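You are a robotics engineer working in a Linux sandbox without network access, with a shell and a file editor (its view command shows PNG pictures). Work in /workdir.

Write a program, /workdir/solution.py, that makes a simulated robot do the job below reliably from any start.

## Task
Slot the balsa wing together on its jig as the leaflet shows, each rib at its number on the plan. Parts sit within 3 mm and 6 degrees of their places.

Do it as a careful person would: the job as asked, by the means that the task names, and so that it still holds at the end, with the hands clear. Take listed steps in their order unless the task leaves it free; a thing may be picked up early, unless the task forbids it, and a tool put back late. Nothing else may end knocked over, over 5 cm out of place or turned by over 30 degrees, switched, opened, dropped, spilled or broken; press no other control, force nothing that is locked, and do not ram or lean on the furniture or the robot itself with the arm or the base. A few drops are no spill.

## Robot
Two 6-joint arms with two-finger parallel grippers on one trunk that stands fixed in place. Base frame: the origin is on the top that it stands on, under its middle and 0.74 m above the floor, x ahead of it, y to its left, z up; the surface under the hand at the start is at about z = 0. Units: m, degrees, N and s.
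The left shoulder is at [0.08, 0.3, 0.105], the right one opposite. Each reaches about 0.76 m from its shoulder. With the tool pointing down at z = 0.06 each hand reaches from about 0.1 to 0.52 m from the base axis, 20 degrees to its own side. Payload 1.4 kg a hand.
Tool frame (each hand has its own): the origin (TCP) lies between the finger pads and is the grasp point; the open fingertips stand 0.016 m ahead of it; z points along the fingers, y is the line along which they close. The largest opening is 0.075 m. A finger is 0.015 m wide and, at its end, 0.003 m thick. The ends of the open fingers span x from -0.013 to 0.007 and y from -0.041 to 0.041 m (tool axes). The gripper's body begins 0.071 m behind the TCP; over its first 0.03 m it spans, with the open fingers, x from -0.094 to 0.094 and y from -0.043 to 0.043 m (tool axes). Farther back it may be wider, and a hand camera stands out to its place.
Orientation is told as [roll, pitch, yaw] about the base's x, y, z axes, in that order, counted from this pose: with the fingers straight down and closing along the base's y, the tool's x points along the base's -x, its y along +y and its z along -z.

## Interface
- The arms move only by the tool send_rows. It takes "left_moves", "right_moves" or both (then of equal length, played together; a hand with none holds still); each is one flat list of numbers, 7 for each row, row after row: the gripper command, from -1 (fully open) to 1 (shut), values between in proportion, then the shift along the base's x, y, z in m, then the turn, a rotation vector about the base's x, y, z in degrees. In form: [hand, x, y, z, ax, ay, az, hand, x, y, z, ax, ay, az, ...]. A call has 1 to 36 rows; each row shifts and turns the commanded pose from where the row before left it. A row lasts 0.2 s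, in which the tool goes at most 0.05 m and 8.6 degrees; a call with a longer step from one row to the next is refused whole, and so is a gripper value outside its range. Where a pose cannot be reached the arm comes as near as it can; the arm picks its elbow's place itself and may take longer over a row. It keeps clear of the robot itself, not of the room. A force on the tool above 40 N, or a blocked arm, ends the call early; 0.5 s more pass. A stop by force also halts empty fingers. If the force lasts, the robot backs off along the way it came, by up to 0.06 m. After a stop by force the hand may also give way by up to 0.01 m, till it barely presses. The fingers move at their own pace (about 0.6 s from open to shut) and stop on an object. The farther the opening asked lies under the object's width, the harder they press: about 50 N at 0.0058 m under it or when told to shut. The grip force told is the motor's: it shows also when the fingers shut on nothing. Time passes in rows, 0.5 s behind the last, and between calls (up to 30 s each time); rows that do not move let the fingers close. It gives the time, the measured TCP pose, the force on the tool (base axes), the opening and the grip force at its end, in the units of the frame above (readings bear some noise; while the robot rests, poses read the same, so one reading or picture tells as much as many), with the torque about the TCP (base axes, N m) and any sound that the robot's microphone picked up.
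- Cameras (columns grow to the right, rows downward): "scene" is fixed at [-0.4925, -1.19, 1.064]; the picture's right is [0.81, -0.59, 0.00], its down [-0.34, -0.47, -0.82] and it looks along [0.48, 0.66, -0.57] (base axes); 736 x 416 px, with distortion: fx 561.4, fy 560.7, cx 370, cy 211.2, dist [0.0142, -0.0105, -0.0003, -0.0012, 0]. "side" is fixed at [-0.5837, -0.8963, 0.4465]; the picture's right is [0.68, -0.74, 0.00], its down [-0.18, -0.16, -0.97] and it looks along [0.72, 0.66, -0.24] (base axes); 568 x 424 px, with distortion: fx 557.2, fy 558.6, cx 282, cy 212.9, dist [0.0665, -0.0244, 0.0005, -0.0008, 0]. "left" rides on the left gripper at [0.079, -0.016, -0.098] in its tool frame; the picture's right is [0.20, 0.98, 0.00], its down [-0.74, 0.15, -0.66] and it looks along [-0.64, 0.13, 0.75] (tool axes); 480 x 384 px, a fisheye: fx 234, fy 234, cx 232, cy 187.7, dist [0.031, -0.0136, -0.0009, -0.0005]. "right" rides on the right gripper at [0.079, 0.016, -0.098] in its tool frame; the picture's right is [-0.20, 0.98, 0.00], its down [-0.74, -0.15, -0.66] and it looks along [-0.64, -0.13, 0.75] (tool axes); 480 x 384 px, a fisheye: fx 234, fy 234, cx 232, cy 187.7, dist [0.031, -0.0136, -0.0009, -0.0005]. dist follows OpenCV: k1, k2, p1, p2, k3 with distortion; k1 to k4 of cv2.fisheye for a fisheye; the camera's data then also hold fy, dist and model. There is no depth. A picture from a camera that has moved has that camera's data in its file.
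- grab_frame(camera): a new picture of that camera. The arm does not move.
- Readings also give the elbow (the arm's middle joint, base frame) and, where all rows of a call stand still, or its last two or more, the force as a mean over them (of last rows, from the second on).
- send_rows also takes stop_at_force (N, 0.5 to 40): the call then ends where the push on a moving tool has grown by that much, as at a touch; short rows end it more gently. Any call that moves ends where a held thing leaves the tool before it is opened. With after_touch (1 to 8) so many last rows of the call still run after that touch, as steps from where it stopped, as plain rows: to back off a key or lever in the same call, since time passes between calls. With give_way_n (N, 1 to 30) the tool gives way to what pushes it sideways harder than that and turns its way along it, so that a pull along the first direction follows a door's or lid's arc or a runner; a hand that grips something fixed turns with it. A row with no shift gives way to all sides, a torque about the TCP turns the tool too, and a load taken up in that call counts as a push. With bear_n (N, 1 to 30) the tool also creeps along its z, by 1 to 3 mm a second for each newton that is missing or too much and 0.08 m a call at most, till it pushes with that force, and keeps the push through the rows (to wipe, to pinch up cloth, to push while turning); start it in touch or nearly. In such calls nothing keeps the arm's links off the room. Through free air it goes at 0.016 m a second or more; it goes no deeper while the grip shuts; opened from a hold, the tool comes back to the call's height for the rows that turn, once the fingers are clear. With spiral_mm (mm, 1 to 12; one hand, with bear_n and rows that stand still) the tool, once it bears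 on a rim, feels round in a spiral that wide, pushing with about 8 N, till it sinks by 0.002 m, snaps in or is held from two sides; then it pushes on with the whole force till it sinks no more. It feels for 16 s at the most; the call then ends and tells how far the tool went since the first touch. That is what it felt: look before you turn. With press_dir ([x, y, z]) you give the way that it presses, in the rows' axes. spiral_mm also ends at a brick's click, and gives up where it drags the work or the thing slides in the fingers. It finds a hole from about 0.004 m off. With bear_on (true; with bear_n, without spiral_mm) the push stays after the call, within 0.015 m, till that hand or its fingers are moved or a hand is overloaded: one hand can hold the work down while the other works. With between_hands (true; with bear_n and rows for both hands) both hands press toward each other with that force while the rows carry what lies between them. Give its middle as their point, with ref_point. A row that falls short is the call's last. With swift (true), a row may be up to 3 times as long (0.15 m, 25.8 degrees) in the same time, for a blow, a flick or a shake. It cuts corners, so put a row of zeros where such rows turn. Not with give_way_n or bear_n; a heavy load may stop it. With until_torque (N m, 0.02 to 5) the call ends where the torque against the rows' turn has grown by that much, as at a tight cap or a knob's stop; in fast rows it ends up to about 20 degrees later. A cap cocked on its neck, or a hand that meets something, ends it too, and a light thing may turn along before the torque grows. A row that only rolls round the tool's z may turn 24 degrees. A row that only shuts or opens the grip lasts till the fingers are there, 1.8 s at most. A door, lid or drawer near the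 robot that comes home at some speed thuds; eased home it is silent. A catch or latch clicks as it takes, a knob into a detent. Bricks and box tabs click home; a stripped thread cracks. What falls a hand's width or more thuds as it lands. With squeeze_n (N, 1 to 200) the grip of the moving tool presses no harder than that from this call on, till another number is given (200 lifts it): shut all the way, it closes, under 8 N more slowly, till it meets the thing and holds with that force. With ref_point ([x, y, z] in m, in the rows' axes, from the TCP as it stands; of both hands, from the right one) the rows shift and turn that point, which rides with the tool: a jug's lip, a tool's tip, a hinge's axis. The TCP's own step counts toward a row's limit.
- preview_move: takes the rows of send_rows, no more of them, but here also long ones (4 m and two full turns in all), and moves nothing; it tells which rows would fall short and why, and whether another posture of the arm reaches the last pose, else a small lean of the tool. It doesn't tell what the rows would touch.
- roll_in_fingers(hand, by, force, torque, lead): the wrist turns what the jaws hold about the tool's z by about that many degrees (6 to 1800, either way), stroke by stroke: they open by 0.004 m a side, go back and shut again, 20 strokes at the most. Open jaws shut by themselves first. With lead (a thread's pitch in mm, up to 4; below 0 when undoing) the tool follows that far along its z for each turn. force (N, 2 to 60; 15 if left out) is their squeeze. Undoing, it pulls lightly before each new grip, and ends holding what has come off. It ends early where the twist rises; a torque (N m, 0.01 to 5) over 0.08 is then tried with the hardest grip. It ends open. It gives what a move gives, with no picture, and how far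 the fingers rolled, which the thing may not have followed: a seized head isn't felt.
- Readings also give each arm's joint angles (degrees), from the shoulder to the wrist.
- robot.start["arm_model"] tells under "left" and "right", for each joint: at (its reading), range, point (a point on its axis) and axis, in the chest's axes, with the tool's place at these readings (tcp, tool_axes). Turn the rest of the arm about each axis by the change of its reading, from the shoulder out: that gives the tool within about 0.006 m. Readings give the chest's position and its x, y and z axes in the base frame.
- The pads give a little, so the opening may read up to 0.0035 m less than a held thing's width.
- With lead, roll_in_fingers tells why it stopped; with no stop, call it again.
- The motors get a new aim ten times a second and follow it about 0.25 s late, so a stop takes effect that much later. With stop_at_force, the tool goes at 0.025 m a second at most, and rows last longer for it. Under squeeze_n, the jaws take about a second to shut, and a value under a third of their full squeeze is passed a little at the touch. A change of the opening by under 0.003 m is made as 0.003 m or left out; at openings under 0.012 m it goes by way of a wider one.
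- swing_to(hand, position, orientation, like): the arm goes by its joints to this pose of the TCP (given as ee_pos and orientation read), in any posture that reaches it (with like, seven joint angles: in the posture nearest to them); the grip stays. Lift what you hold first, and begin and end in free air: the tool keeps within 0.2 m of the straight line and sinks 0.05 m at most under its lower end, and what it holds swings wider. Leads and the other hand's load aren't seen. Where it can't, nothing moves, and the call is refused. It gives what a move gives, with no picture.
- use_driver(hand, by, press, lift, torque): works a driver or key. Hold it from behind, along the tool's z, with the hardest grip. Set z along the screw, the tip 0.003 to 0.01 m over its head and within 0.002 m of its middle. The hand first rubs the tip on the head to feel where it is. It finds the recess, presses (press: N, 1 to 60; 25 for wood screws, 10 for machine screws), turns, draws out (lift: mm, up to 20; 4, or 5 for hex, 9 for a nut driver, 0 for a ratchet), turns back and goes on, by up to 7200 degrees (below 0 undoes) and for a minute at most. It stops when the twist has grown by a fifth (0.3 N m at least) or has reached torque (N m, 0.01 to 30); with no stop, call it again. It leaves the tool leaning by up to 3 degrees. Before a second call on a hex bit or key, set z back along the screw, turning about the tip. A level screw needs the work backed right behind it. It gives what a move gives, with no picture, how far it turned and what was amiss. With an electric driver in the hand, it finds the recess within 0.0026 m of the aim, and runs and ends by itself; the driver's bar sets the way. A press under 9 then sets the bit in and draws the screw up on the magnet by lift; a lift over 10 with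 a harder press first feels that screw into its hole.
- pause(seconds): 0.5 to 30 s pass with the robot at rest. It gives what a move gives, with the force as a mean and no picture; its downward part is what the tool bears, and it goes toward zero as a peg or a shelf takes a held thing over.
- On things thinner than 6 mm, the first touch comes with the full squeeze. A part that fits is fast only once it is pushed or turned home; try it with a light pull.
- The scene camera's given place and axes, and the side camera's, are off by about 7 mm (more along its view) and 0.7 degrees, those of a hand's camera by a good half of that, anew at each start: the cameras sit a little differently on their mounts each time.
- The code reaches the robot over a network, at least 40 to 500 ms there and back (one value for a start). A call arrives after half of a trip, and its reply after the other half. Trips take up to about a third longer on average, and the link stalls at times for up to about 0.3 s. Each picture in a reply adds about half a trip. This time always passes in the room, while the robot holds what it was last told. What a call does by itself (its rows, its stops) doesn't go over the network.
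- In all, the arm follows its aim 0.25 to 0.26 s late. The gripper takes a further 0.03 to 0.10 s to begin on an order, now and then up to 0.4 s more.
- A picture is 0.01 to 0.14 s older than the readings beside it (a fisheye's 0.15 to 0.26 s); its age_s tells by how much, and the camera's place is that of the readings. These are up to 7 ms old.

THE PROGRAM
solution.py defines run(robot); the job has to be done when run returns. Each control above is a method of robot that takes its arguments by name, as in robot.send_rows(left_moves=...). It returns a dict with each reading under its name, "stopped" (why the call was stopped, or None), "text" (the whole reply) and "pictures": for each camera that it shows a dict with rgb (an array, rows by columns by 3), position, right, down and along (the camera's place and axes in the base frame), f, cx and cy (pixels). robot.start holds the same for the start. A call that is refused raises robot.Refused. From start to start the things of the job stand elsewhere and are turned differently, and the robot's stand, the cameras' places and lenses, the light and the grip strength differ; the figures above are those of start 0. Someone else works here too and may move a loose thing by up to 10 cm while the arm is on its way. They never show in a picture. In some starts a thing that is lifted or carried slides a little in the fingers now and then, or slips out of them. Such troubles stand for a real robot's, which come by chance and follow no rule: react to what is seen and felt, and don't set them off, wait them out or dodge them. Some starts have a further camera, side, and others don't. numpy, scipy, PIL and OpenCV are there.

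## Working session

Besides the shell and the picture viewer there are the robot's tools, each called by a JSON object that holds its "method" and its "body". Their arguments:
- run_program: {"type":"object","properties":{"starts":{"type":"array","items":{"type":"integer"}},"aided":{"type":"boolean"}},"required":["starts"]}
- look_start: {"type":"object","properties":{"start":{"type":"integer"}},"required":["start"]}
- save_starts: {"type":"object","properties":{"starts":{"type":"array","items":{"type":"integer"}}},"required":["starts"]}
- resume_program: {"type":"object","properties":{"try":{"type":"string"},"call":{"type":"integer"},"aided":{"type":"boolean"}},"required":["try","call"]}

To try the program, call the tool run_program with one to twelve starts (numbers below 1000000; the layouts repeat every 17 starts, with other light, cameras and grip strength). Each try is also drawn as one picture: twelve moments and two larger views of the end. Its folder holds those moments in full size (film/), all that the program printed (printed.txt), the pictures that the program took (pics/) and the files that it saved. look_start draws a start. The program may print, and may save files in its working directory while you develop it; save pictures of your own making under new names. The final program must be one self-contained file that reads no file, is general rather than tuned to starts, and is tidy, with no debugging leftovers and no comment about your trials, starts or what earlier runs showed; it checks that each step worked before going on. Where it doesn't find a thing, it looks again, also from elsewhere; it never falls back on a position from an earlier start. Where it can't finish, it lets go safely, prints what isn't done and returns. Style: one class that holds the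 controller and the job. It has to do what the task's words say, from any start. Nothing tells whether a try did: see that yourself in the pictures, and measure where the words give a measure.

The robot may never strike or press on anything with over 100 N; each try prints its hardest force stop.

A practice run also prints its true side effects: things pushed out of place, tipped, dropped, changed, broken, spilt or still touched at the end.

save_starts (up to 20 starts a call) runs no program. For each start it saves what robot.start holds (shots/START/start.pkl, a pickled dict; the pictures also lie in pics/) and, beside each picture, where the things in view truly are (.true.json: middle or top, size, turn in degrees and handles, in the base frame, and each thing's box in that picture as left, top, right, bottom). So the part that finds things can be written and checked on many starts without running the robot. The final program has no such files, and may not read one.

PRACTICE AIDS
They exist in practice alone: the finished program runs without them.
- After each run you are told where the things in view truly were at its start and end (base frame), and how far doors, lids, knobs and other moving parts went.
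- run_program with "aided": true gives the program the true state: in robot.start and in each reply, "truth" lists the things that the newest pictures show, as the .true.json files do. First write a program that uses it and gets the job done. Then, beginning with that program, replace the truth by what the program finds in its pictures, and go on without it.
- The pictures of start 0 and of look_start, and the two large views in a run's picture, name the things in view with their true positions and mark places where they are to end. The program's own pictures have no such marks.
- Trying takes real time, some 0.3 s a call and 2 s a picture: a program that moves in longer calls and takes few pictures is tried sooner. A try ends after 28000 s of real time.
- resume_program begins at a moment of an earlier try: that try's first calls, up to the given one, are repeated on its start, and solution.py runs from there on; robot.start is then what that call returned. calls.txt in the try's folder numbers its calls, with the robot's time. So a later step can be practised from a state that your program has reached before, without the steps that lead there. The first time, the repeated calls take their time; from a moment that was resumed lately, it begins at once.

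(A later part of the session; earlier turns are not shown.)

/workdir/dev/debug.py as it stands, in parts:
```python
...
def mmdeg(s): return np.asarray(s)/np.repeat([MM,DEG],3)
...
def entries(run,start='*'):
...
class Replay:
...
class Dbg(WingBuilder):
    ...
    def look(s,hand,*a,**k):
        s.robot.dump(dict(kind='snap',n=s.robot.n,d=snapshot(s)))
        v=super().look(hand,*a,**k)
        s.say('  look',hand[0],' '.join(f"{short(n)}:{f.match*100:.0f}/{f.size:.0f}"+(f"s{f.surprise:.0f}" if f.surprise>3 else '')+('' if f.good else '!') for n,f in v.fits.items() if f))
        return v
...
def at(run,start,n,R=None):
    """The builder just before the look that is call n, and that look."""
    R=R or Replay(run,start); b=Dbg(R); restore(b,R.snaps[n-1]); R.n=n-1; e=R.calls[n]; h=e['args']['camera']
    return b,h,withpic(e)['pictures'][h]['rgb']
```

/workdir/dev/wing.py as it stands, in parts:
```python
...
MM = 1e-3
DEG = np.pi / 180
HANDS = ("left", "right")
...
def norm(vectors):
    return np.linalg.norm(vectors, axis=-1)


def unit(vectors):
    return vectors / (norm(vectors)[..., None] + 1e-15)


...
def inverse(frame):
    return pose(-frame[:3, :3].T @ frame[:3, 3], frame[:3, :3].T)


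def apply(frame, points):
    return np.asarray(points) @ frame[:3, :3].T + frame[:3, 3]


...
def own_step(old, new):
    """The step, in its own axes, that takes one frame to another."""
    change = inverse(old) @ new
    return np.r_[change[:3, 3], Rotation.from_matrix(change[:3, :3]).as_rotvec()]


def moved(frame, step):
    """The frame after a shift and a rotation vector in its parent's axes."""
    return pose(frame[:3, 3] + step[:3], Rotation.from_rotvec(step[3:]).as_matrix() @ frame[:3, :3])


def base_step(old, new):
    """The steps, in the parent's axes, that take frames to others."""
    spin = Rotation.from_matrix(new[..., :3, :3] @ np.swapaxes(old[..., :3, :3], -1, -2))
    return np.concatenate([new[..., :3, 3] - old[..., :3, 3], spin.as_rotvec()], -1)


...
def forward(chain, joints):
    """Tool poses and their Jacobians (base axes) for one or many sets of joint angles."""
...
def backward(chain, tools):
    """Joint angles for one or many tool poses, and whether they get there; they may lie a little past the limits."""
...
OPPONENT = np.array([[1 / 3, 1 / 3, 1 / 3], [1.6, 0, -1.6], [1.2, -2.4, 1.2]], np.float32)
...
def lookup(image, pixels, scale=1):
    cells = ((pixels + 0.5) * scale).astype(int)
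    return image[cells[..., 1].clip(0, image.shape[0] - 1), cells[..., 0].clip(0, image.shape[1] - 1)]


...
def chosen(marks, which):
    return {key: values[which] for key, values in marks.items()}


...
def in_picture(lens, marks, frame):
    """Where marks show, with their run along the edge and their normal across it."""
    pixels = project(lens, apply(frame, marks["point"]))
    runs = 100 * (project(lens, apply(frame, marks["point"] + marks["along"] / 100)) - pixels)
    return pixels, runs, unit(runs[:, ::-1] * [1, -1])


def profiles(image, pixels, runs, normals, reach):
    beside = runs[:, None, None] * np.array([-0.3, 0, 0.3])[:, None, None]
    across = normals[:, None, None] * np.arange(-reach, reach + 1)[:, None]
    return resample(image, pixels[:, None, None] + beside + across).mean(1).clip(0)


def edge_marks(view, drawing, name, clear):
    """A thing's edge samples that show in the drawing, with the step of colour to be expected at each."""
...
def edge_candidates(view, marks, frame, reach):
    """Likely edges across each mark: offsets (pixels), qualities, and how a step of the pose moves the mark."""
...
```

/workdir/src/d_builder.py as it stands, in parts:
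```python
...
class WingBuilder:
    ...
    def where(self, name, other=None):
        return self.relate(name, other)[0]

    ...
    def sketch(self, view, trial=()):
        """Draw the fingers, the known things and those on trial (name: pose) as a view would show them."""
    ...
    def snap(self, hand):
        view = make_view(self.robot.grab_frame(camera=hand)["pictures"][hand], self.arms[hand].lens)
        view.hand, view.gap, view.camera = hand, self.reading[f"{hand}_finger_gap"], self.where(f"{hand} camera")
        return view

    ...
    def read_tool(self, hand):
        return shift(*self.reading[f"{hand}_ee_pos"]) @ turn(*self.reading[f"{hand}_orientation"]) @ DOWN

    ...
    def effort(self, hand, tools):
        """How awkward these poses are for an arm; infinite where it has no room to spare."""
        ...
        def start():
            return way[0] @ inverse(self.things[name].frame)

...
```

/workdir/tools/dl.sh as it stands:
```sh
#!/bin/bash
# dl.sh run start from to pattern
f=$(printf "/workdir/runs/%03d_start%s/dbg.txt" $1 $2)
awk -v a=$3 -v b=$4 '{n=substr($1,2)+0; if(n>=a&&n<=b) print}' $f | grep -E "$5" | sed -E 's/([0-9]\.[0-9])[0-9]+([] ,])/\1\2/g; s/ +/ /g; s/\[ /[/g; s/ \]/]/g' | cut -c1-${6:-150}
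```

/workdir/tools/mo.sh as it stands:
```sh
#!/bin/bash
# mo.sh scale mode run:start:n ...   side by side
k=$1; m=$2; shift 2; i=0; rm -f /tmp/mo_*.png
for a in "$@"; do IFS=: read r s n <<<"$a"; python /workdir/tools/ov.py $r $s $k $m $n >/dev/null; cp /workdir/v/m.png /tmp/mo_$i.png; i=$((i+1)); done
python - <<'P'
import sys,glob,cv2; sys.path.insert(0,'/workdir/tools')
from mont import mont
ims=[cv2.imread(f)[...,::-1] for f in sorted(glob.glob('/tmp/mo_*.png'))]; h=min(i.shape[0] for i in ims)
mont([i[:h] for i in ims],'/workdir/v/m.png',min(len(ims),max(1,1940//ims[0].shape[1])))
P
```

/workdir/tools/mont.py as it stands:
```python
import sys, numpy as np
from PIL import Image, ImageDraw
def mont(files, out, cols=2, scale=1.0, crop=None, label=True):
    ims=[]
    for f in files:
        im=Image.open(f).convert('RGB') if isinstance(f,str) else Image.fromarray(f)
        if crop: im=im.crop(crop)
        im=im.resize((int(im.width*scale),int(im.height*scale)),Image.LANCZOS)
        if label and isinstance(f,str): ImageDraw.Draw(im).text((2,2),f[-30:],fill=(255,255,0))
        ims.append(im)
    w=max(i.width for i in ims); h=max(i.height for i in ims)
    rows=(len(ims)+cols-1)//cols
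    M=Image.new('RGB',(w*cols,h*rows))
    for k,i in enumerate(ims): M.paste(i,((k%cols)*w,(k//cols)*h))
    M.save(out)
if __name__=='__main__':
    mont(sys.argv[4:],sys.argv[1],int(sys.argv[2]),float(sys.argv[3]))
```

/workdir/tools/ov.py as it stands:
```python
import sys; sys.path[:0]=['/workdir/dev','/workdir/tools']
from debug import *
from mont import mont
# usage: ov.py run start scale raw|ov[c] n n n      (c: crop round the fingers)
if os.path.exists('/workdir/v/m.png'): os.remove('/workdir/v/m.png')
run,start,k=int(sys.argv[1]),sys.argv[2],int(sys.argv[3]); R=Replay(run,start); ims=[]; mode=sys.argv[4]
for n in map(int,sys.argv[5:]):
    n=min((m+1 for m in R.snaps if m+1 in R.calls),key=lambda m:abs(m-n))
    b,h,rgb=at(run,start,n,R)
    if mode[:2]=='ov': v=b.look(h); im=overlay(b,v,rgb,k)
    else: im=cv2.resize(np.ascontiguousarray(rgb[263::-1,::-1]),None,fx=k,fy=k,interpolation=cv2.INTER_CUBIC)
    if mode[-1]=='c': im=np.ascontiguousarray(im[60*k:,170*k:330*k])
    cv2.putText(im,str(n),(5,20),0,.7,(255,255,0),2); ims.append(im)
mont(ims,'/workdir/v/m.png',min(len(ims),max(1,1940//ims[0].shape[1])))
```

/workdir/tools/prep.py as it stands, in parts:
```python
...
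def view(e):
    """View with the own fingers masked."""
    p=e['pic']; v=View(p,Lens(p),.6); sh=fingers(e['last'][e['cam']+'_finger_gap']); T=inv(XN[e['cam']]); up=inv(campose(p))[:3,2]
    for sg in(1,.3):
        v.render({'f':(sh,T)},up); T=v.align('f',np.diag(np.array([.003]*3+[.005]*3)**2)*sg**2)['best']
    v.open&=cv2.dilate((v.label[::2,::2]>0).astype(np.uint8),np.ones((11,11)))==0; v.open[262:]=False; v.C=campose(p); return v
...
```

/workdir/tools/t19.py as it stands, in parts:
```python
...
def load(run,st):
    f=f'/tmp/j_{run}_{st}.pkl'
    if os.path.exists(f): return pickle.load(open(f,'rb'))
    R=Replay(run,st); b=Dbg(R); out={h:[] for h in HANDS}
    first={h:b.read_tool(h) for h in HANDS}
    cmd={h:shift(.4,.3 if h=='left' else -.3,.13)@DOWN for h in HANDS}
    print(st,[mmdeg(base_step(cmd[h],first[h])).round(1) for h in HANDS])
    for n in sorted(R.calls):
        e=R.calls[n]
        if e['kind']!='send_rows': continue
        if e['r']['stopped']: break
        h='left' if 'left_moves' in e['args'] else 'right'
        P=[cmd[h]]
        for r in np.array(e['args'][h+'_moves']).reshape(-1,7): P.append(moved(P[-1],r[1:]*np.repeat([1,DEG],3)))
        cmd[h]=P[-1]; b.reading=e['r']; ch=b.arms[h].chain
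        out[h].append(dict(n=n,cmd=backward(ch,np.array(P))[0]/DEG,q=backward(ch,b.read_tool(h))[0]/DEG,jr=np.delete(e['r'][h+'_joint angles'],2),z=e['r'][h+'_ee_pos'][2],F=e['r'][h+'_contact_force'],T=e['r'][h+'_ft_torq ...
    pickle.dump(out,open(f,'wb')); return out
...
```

View /workdir/runs/014_start10/film.png

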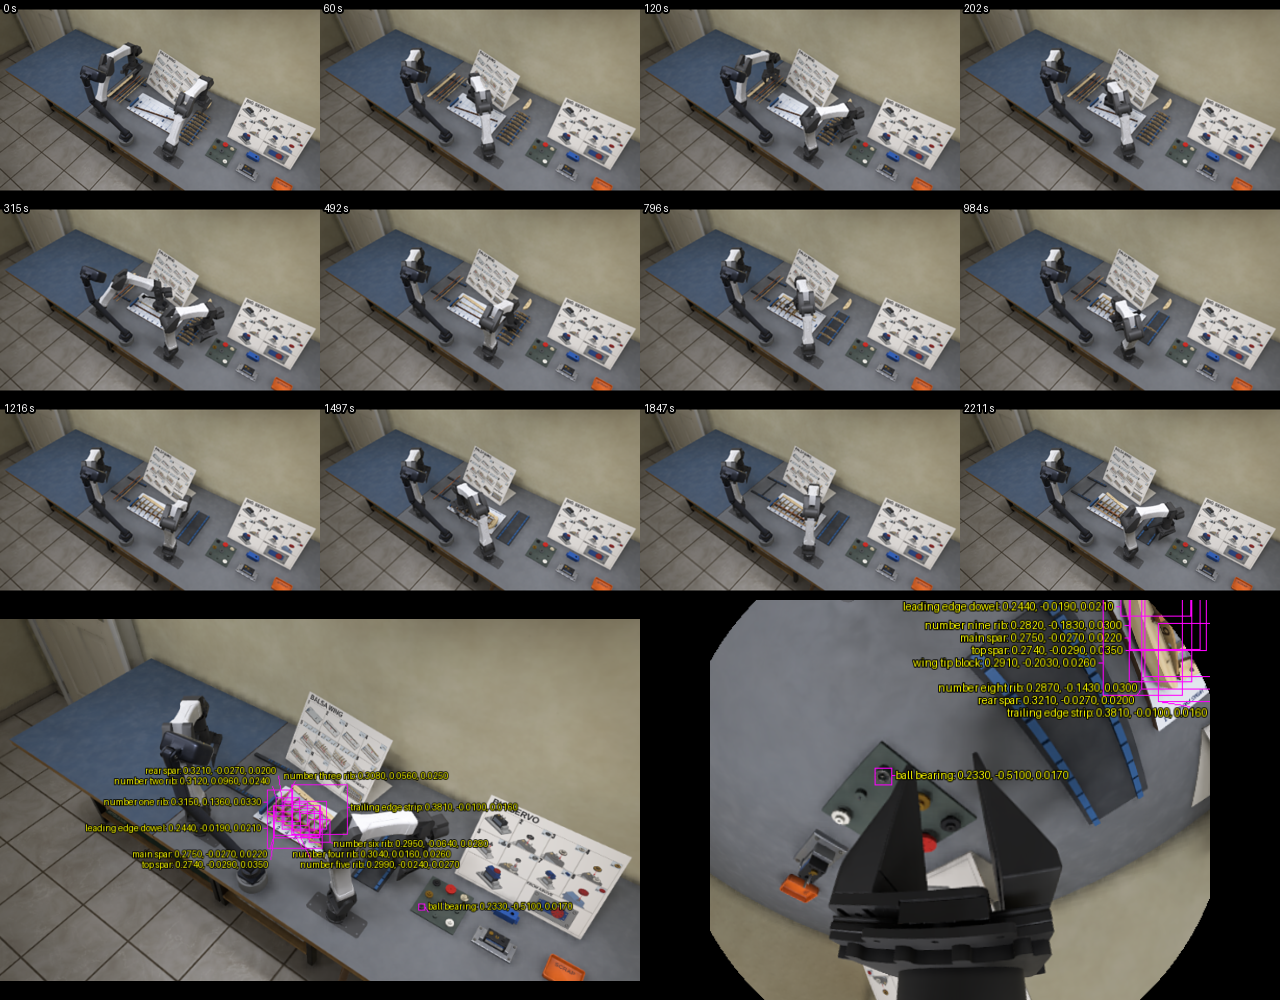

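```bash
cd /workdir && python - <<'E'
import glob,json
for s in range(17):
    seen={}
    for f in glob.glob(f'shots/{s}/**/*.true.json',recursive=True):
        d=json.load(open(f)); d=d if isinstance(d,list) else next(v for v in d.values() if isinstance(v,list))
        for t in d: seen[t['name']]=t
    l=seen.get('wing leaflet'); t=seen['wing tip block']
    if s==0: print(l,list(seen))
    print(s,l and (l['centre'],l['yaw']),t['centre'][:2],t['yaw'],[ (k,v['centre'],v['yaw']) for k,v in seen.items() if 'leaflet' in k and k!='wing leaflet'])
E
tools/mo.sh 1 raw 14:10:30 14:10:32 14:10:34 14:10:36 14:10:12 14:10:14 14:10:481 14:10:503
```

```text
None ['number one rib', 'number two rib', 'number three rib', 'number four rib', 'number five rib', 'number six rib', 'number seven rib', 'number eight rib', 'number nine rib', 'main spar', 'rear spar', 'trailing edge strip', 'leading edge dowel', 'top spar', 'wing tip block', 'black gear']
0 None [0.452, -0.018] 9.0 []
1 None [0.476, -0.012] -5.0 []
2 None [0.6, -0.244] 171.0 []
3 None [0.452, -0.12] 4.0 []
4 None [0.469, -0.053] -3.0 []
5 None [0.456, -0.147] -14.0 []
6 None [0.477, 0.021] 4.0 []
7 None [0.465, 0.028] 3.0 []
8 None [0.454, 0.023] -11.0 []
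9 None [0.454, 0.011] 0.0 []
10 None [0.598, -0.3] -89.0 []
11 None [0.451, -0.07] 160.0 []
12 None [0.459, -0.022] -6.0 []
13 None [0.458, 0.028] -171.0 []
14 None [0.465, -0.001] 18.0 []
15 None [0.456, -0.052] 2.0 []
16 None [0.428, -0.057] 179.0 []
```

View /workdir/v/m.png

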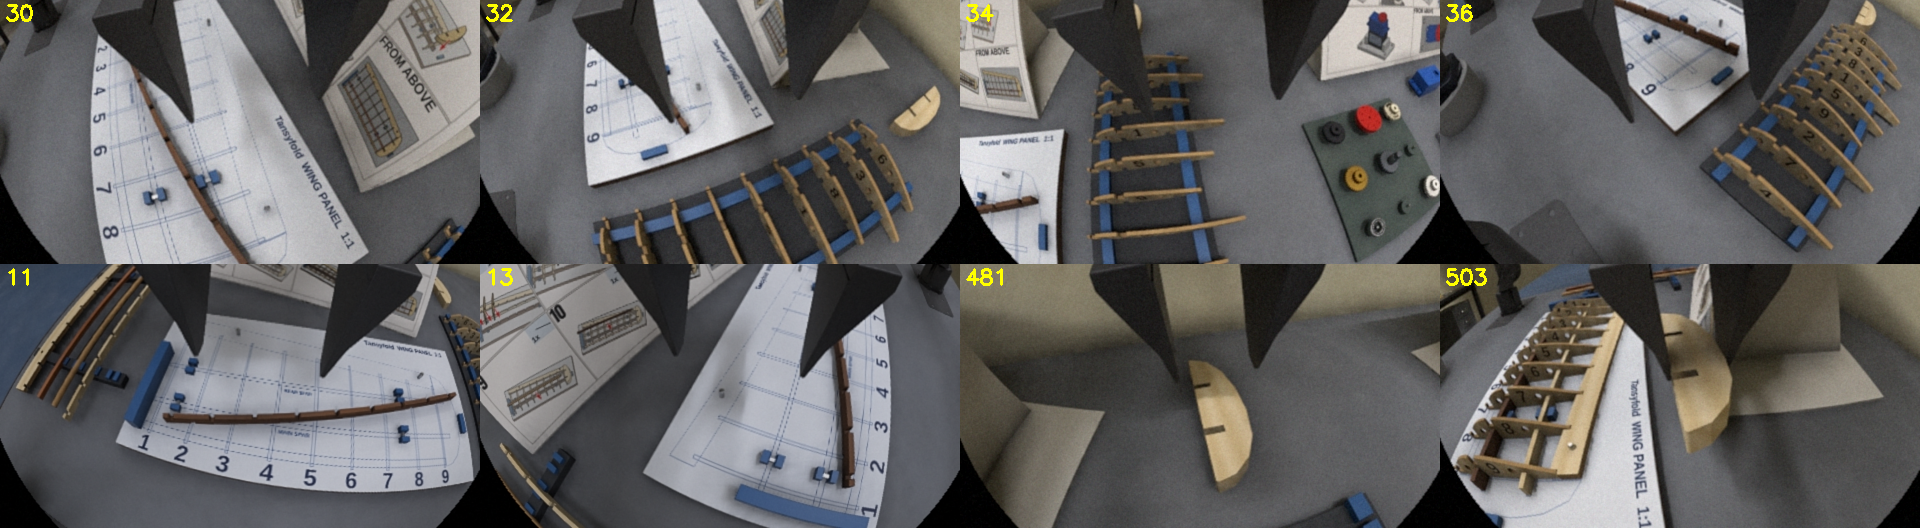

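```bash
cd /workdir && cat > /tmp/a.py <<'E'
import sys,re; sys.path[:0]=['/workdir/dev','/workdir/tools']
from debug import *
for run,sts in((14,(1,2,4,5,7,10,11,12,13,16)),(12,(0,3))):
  for st in sts:
    first={};last={}
    for e in entries(run,st):
        if e['kind']=='snap': continue
        for t in e['r'].get('truth') or []: first.setdefault(t['name'],t); last[t['name']]=t
    l=first.get('wing leaflet')
    if st==1: print(l,list(first))
    print(st,l and (l['centre'],l['yaw'],last['wing leaflet']['centre']),[ (k,v['centre'],v['yaw']) for k,v in first.items() if 'leaflet' in k and k!='wing leaflet'])
E
python /tmp/a.py | cut -c1-900
```

```text
{'name': 'wing leaflet', 'centre': [0.615, 0.007, 0.133], 'size': [0.42, 0.193, 0.265], 'yaw': -89.0, 'tilt': 0, 'foot_top_z': [0.0, 0.265]} ['number one rib', 'number two rib', 'number three rib', 'number four rib', 'number five rib', 'number six rib', 'number seven rib', 'number eight rib', 'number nine rib', 'main spar', 'rear spar', 'trailing edge strip', 'leading edge dowel', 'top spar', 'wing tip block', 'black gear', 'ball bearing', 'wing leaflet', 'brass gear', 'biplane leaflet']
1 ([0.615, 0.007, 0.133], -89.0, [0.615, 0.007, 0.133]) [('biplane leaflet', [0.257, 0.14, -0.197], -90.0)]
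2 ([0.598, 0.078, 0.133], -94.0, [0.598, 0.078, 0.133]) []
4 ([0.612, 0.108, 0.133], -93.0, [0.612, 0.108, 0.133]) [('biplane leaflet', [0.257, 0.24, -0.197], -90.0)]
5 ([0.623, -0.035, 0.133], -90.0, [0.623, -0.035, 0.133]) [('biplane leaflet', [0.257, 0.14, -0.197], -90.0)]
7 ([0.608, 0.108, 0.133], -90.0, [0.608, 0.108, 0.133]) []
10 ([0.57, 0.01, 0.133], -103.0, [0.597, 0.062, 0.133]) []
11 ([0.615, -0.008, 0.133], -89.0, [0.615, -0.008, 0.133]) [('biplane leaflet', [0.257, 0.14, -0.197], -90.0)]
12 ([0.614, -0.007, 0.133], -89.0, [0.614, -0.007, 0.133]) [('biplane leaflet', [0.257, 0.14, -0.197], -90.0)]
13 ([0.616, 0.109, 0.133], -90.0, [0.616, 0.109, 0.133]) []
16 ([0.593, 0.082, 0.133], -85.0, [0.593, 0.082, 0.133]) []
0 ([0.623, -0.001, 0.133], -89.0, [0.623, -0.001, 0.133]) [('biplane leaflet', [0.257, 0.14, -0.197], -90.0)]
3 ([0.624, -0.036, 0.133], -89.0, [0.624, -0.036, 0.133]) [('biplane leaflet', [0.257, 0.14, -0.197], -90.0)]
```

```bash
cd /workdir && cat > /tmp/a.py <<'E'
import sys,re; sys.path[:0]=['/workdir/dev','/workdir/tools']
from debug import *
R=Replay(14,2); b,h,_=at(14,2,599,R); n='tip block'; p=b.parts[n]; a=b.arms[h]
way=b.where('jig')@p.seat@p.way; T=way@inverse(b.things[n].frame)
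print(a.offset/DEG,(backward(a.chain,b.where(None,h+' foot')@T)[0]-a.offset)/DEG,b.effort(h,T))
print(mmdeg(own_step(p.grips[48],inverse(b.things[n].frame))))
print(backward(a.chain,a.command)[0]/DEG,a.joints/DEG,a.chain.limits/DEG)
print(mmdeg(base_step(a.command,b.read_tool(h))))
E
python /tmp/a.py; tools/dl.sh 14 2 500 600 "plan tip|state tip|held" 170 | tail -8
```

```text
[ 0.28  0.91  0.14 -4.26 -1.64  0.92] [[  69.43   55.43   43.23   97.01  107.38 -112.1 ]
 [  69.4    54.8    46.69   94.17  107.38 -112.12]
 [  69.39   54.55   48.73   92.37  107.39 -112.13]] [inf inf inf]
[  1.32   0.54   3.9    0.54 -18.84  -0.22]
[  69.44   55.11   43.57   86.    107.27 -111.92] [  69.52   55.68   42.67   86.16  107.55 -112.17] [[-148.  -88.    2.  -88.    2. -118.]
 [ 173.  118.  175.   88.  178.  118.]]
[ 0.78 -2.17 -0.37  0.02 -0.28 -0.34]
[513] held [-0.0 -0.1 0. -0.1 0.0 -0.1]
[535] state tip block [337.1 -132.5 -13.9 -0.9 -1.7 -102.1] 461.8 413.7 truth (array([304.7, -154.9 , -12.]), 171.0, 0, [0.0, 0.0])
[535] plan tip block right grip 34 11.9 direct inf (array([448.6, 128.6, 0.]), -92)
[559] held [0.3 -1.3 -1.4 -9.3 -1.2 -0.0]
[582] state tip block [175.8 202.6 -12.2 0.3 -0.5 -89.1] 327.3 354.5 truth (array([150.7, 179.1 , -12.]), -179.0, 0, [0.0, 0.0])
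[582] plan tip block left grip 48 8.3 direct 8.3 None
[596] held [4.9 0.5 -1.8 -0.3 -19.0 -0.4]
```

```bash
cd /workdir && tools/mo.sh 1 raw 14:2:552 14:2:559 14:2:590 14:2:596; for s in 1 2 4 5 7 10 11 12 13 16; do echo -n "$s: "; grep -E "held|plan" runs/014_start$s/dbg.txt | python -c "
import sys,re
for l in sys.stdin:
    if 'plan' in l: n=l.split('plan ')[1].split(' grip')[0]; continue
    v=[float(x) for x in re.findall(r'-?\d+\.\d*(?:e-?\+?\d+)?',l)]
    if max(map(abs,v))>2.5: print(l.split()[0],n,[round(x,1) for x in v],end='; ')
print()"; done
```

```text
1: 
2: [559] tip block right [0.3, -1.4, -1.4, -9.4, -1.2, -0.1]; [596] tip block left [4.9, 0.5, -1.8, -0.4, -19.1, -0.5]; 
4: 
5: 
7: 
10: 
11: 
12: [458] tip block right [2.6, 0.9, 2.8, 0.4, -0.5, -1.1]; 
13: 
16: 
```

View /workdir/v/m.png

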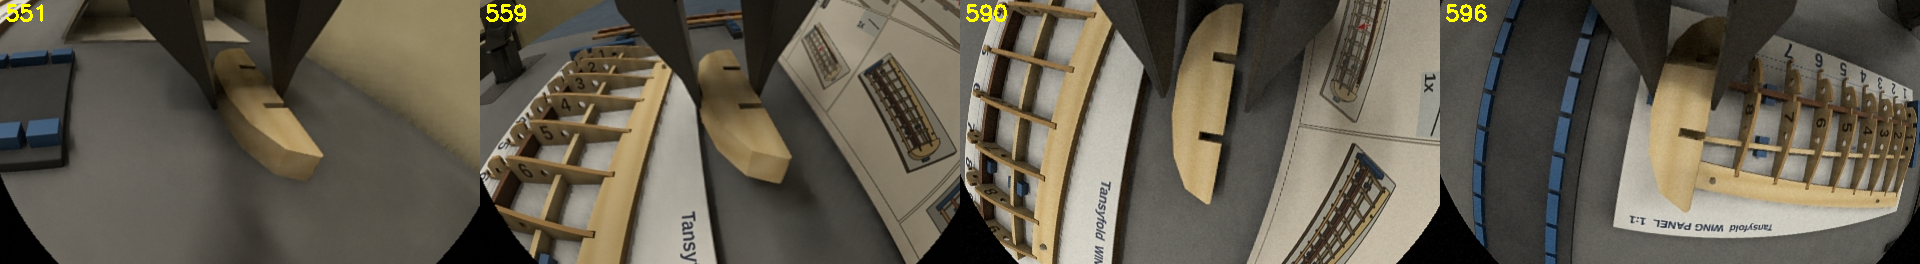

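```bash
cd /workdir && cat > /tmp/a.py <<'E'
import sys,re; sys.path[:0]=['/workdir/dev','/workdir/tools']
from debug import *
R=Replay(14,2); b,h,_=at(14,2,596,R); n='tip block'; a=b.arms[h]
rows=np.vstack([np.array(R.calls[k]['args']['left_moves']).reshape(-1,7) for k in (594,595)])[:,1:]*np.repeat([1,DEG],3)
T=a.command; out=[]
for r in rows[::-1]:
    T=moved(T,-r); t=b.where('left foot')@forward(a.chain,backward(a.chain,T)[0]+a.offset)[0]
    out.append(apply(t@b.things[n].frame,b.shapes[n].corners)[:,2].min()/MM)
print(np.round(out[::-1]))
E
python /tmp/a.py; for s in 7 13 16; do grep -B7 TROUBLE runs/014_start$s/dbg.txt | grep -E "TROUBLE|shows|plan|steer" | sed -E 's/([0-9]\.[0-9])[0-9]+([] ,])/\1\2/g; s/ +/ /g' | cut -c1-130 | head -14; done
```

```text
[56. 56. 56. 54. 51. 49. 47. 44. 42. 39. 37. 35. 33. 31. 29. 27. 25. 22. 19. 16. 14. 11. 10.  8.  8.  8.  9. 11. 12. 15. 18. 22. 25. 30. 34. 38. 43. 46. 51. 53. 55. 55. 55. 55. 55. 55.]
[205] shows rib 1 0.3 98 0 836
[205] steer [ 0.9 -1.5 1.4 -0.3 -0.3 0.1] aim [ 0.0 0. 0. 0. -0. 0. ] trim [-0.4 0.8 -1.4 0.1 0.0 -0.2]
[208] shows rib 1 0.2 131 0 1502
[208] shows rib 1 0.2 130 0 1507
[208] shows rib 1 0.2 130 0 1507
[208] TROUBLE the rib 1 isn't where it was
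[267] shows rib 1 0.5 59 0 747
[270] shows rib 1 0.1 61 0 734
[270] shows rib 1 0.1 61 0 734
[270] shows rib 1 0.1 61 0 734
[270] TROUBLE the rib 1 isn't where it was
[431] shows rib 4 0.4 62 0 1286
[431] steer [-0.8 0.4 -0.9 0.0 0.1 0.1] aim [ 0.1 0.1 -0.1 -0.0 0.0 0.1] trim [-3.3 1.2 1.9 0.0 -0.0 -0.0]
[436] shows rib 4 0.1 54 17 818
[451] plan rib 7 right grip 4 0.1 direct 0.1 None
[456] shows rib 7 0.6 74 0 746
[456] steer [-0.9 -1.6 1.6 0. 0.1 -0.0] aim [-0.0 -0.1 0. -0. 0.1 -0.0] trim [ 1.5 -2.6 -0.4 0.0 -0.3 0.3 ]
[459] shows rib 7 0.5 112 0 1568
[459] steer [-0.2 -0.1 -0.1 0.1 -0.0 0.1] aim [ 0.0 0.0 -0.0 -0.1 -0.0 0.0] trim [ 1.7 -2.3 -0.4 0.1 -0.4 0.2]
[460] TROUBLE the right arm stopped: stopped in row 1 (right hand): the force on the tool passed its limit at 40 N (the readings a
[689] shows top spar 0.4 205 0 3524
[691] shows main spar 0.0 108 0 2126
[691] shows main spar 0.1 8 0 1960
[691] shows main spar 0.1 7 0 1970
[691] TROUBLE the main spar isn't where it was
[543] plan tip block left grip 3 10.1 direct 24.8 (array([438.3, 184.6, 0. ]), -85)
[548] shows tip block 0.6 115 0 5269
[548] steer [ 3.6 1.4 -2.1 0.3 -0.0 0.3] aim [0.1 0.1 0. 0.0 0.1 0.0] trim [-3.1 -0.5 -1.3 -0.1 0.1 -0.3]
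[551] shows tip block 0.6 108 0 5556
[551] steer [-2.7 5.3 8.1 0. 0.7 0.7] aim [-0.3 -0.4 -0.2 -0.0 -0.0 0.1] trim [ 0.0 -3.5 -6.1 -0.2 -0.5 -0.6]
[553] TROUBLE the left hand has come down on something
[643] shows dowel 0.6 92 0 3741
[643] steer [-0.3 -0.5 0.9 -0.0 0.2 0.1] aim [-0.0 -0.0 -0.0 0.0 -0.0 -0.0] trim [-2.2 -3.6 -8.1 0.1 -0.4 -0.7]
[648] shows dowel 0.1 39 0 2416
[648] shows dowel 0.1 38 0 2416
[648] shows dowel 0.1 38 0 2416
[648] TROUBLE the dowel isn't where it was
[654] shows dowel 0.1 39 0 2416
[654] shows dowel 0.1 39 0 2415
```

```bash
cd /workdir && tools/mo.sh 2 ov 14:7:208 14:7:270 14:7:436 14:13:691 14:16:551 14:16:648
```

```text
(no output)
```

View /workdir/v/m.png

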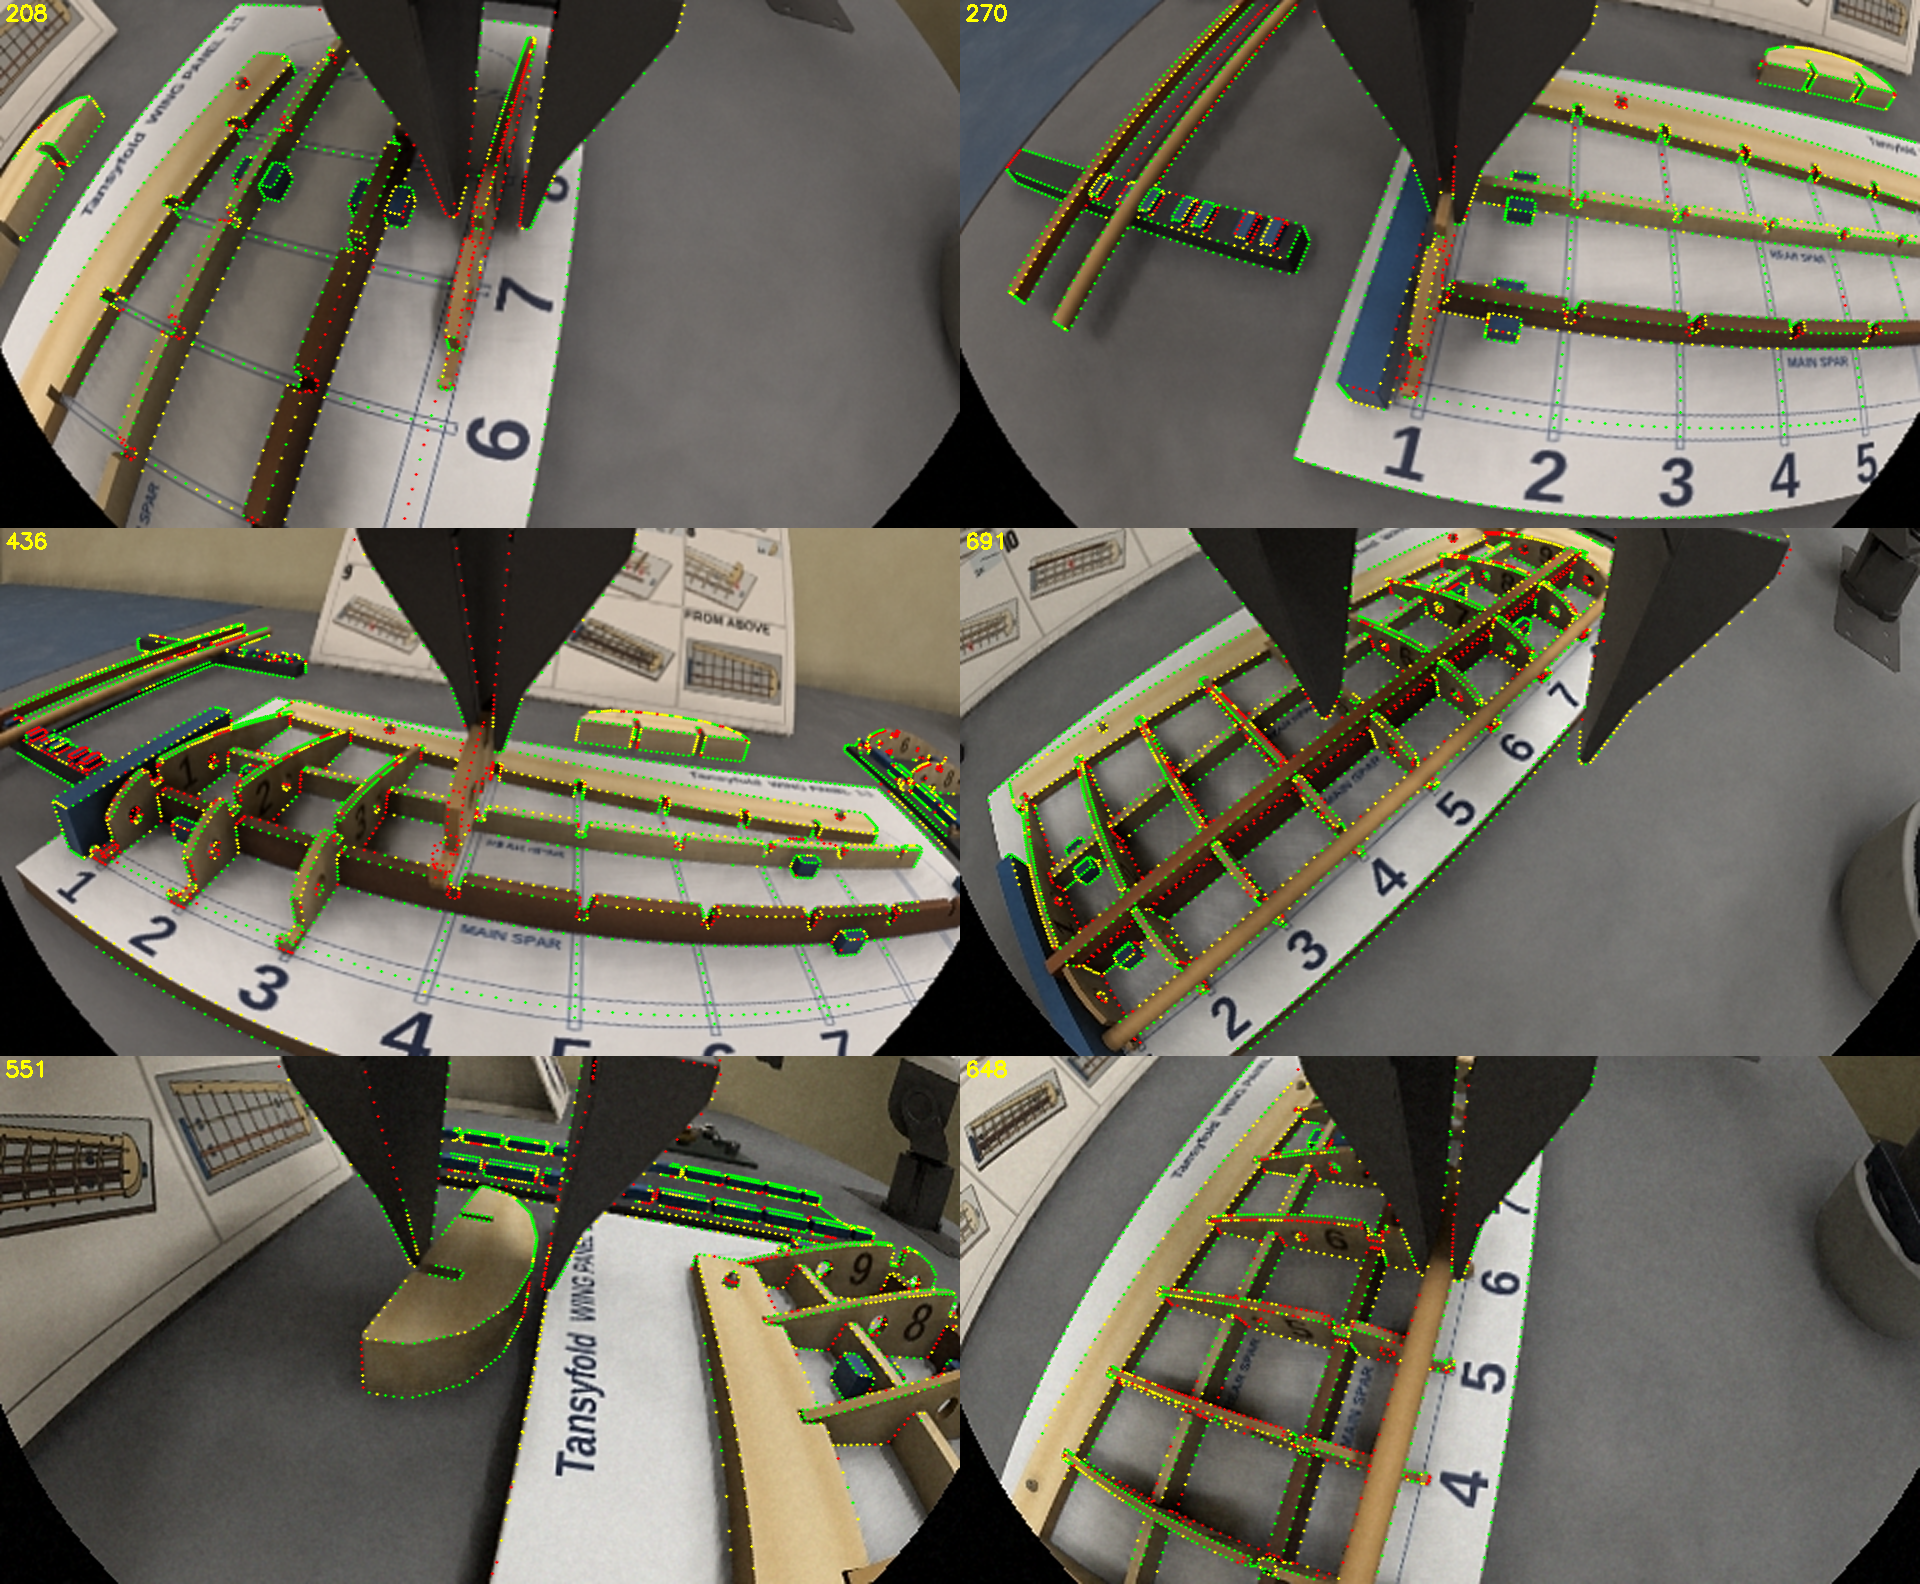

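```bash
cd /workdir && cat > /tmp/a.py <<'E'
import sys,re; sys.path[:0]=['/workdir/dev','/workdir/tools']
from debug import *
b,h,rgb=at(14,16,648); view=b.snap(h); drawing=b.sketch(view); name='dowel'
shape, frame = drawing.placed[name]
facing = drawing.facing[name][shape.sample_faces]
edged = facing.any(1) & (shape.sharp | ~facing.all(1) | shape.samples["printed"])
marks = chosen(shape.samples, edged)
pixels, runs, normals = in_picture(view.lens, marks, frame)
sides = pixels + np.multiply.outer([-1, 1], normals * np.where(marks["printed"], 6, 0.45)[:, None])
faces = lookup(drawing.labels, sides, 2) - drawing.first[name]
own = (faces >= 0) & (faces < len(shape.normals))
hidden = lookup(drawing.nearness, sides, 2) * (norm(apply(frame, marks["point"])) - 0.8 * MM) > 1
shows = own.any(0) & ~hidden.all(0) & ~(hidden & ~own).any(0) & (faces[0] != faces[1])
c=lookup(view.clear, pixels) & (norm(runs) > 0.8)
print(c.sum(),(shows&c).sum(),view.blur); shows&=c
light = profiles(drawing.light, pixels[shows], runs[shows], normals[shows], 2)
step = light[:, 3] - light[:, 1]; hue=unit(0.35 * step @ OPPONENT.T @ OPPONENT + step)
slope = np.log(((light[:, 2:] - light[:, :-2]) * hue[:, None]).sum(2).clip(0.01)).T
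bend = 2 * slope[1] - slope[0] - slope[2]
print(bend[::6],(0.5 * (slope[2] - slope[0]) / bend.clip(0.02))[::6])
m=edge_marks(view,drawing,name,view.clear); o,q,_=edge_candidates(view,m,frame,8); print(len(q),o[::5,0],q[::5,0])
E
python /tmp/a.py
```

```text
40 40 0.6324555
[1.14 1.21 1.18 1.16 0.4  1.17 1.18] [ 0.08  0.27  0.02  0.12  1.4  -0.1  -0.04]
39 [ 0.05  0.07  0.   -0.1  -2.26 -2.41 -3.29 -1.45] [0.99 0.99 0.99 0.99 0.85 0.87 0.8  0.97]
```

```bash
cd /workdir && cat > /tmp/a.py <<'E'
import sys,re; sys.path[:0]=['/workdir/dev','/workdir/tools']
from debug import *
for st in (16,11,7,13):
  R=Replay(14,st); out=[]
  if st==16: print([t for t in R.start['truth'] if 'dowel' in t['name'] or 'top' in t['name']])
  ns=[n+1 for n,d in R.snaps.items() if n+1 in R.calls and 'dowel' in d['things']]
  held=[n for n in ns if R.snaps[n-1]['things']['dowel'].parent in HANDS]
  i=ns.index(held[0]); j=ns.index(held[-1])
  for n in ns[i-2:i+2]+ns[j+1:j+3]:
    b,h,rgb=at(14,st,n,R); b.say=lambda *a:0; view=b.look(h); drawing=b.sketch(view); name='dowel'
    m=edge_marks(view,drawing,name,view.clear); fr=drawing.placed[name][1]
    o,q,g=edge_candidates(view,m,fr,4); ok=q[:,0]>.6; side=m['point'][:,0]>np.mean(m['point'][:,0])
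    sw=o[:,0]*m['outward']/norm(g[:,:3])/MM
    out.append(f"{n}{b.things[name].parent[:2] if b.things[name].parent else '--'} {np.median(sw[ok&side]):.2f} {np.median(sw[ok&~side]):.2f}")
  print(st,out)
E
python /tmp/a.py 2>&1 | grep -v Warn; tools/mo.sh 4 rawc 14:16:640 14:16:648 14:11:533
```

```text
[{'name': 'leading edge dowel', 'centre': [0.383, 0.386, 0.016], 'size': [0.33, 0.008, 0.008], 'yaw': 0.0, 'tilt': 0, 'foot_top_z': [0.012, 0.02]}, {'name': 'top spar', 'centre': [0.383, 0.42, 0.016], 'size': [0.33, 0.006, 0.008], 'yaw': 0.0, 'tilt': 0, 'foot_top_z': [0.012, 0.02]}]
Traceback (most recent call last):
  File "/tmp/a.py", line 12, in <module>
    o,q,g=edge_candidates(view,m,fr,4); ok=q[:,0]>.6; side=m['point'][:,0]>np.mean(m['point'][:,0])
          ~~~~~~~~~~~~~~~^^^^^^^^^^^^^
  File "/workdir/dev/wing.py", line 563, in edge_candidates
    pixels, runs, normals = in_picture(view.lens, marks, frame)
                            ~~~~~~~~~~^^^^^^^^^^^^^^^^^^^^^^^^^
  File "/workdir/dev/wing.py", line 522, in in_picture
    pixels = project(lens, apply(frame, marks["point"]))
                                        ~~~~~^^^^^^^^^
TypeError: 'NoneType' object is not subscriptable
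```

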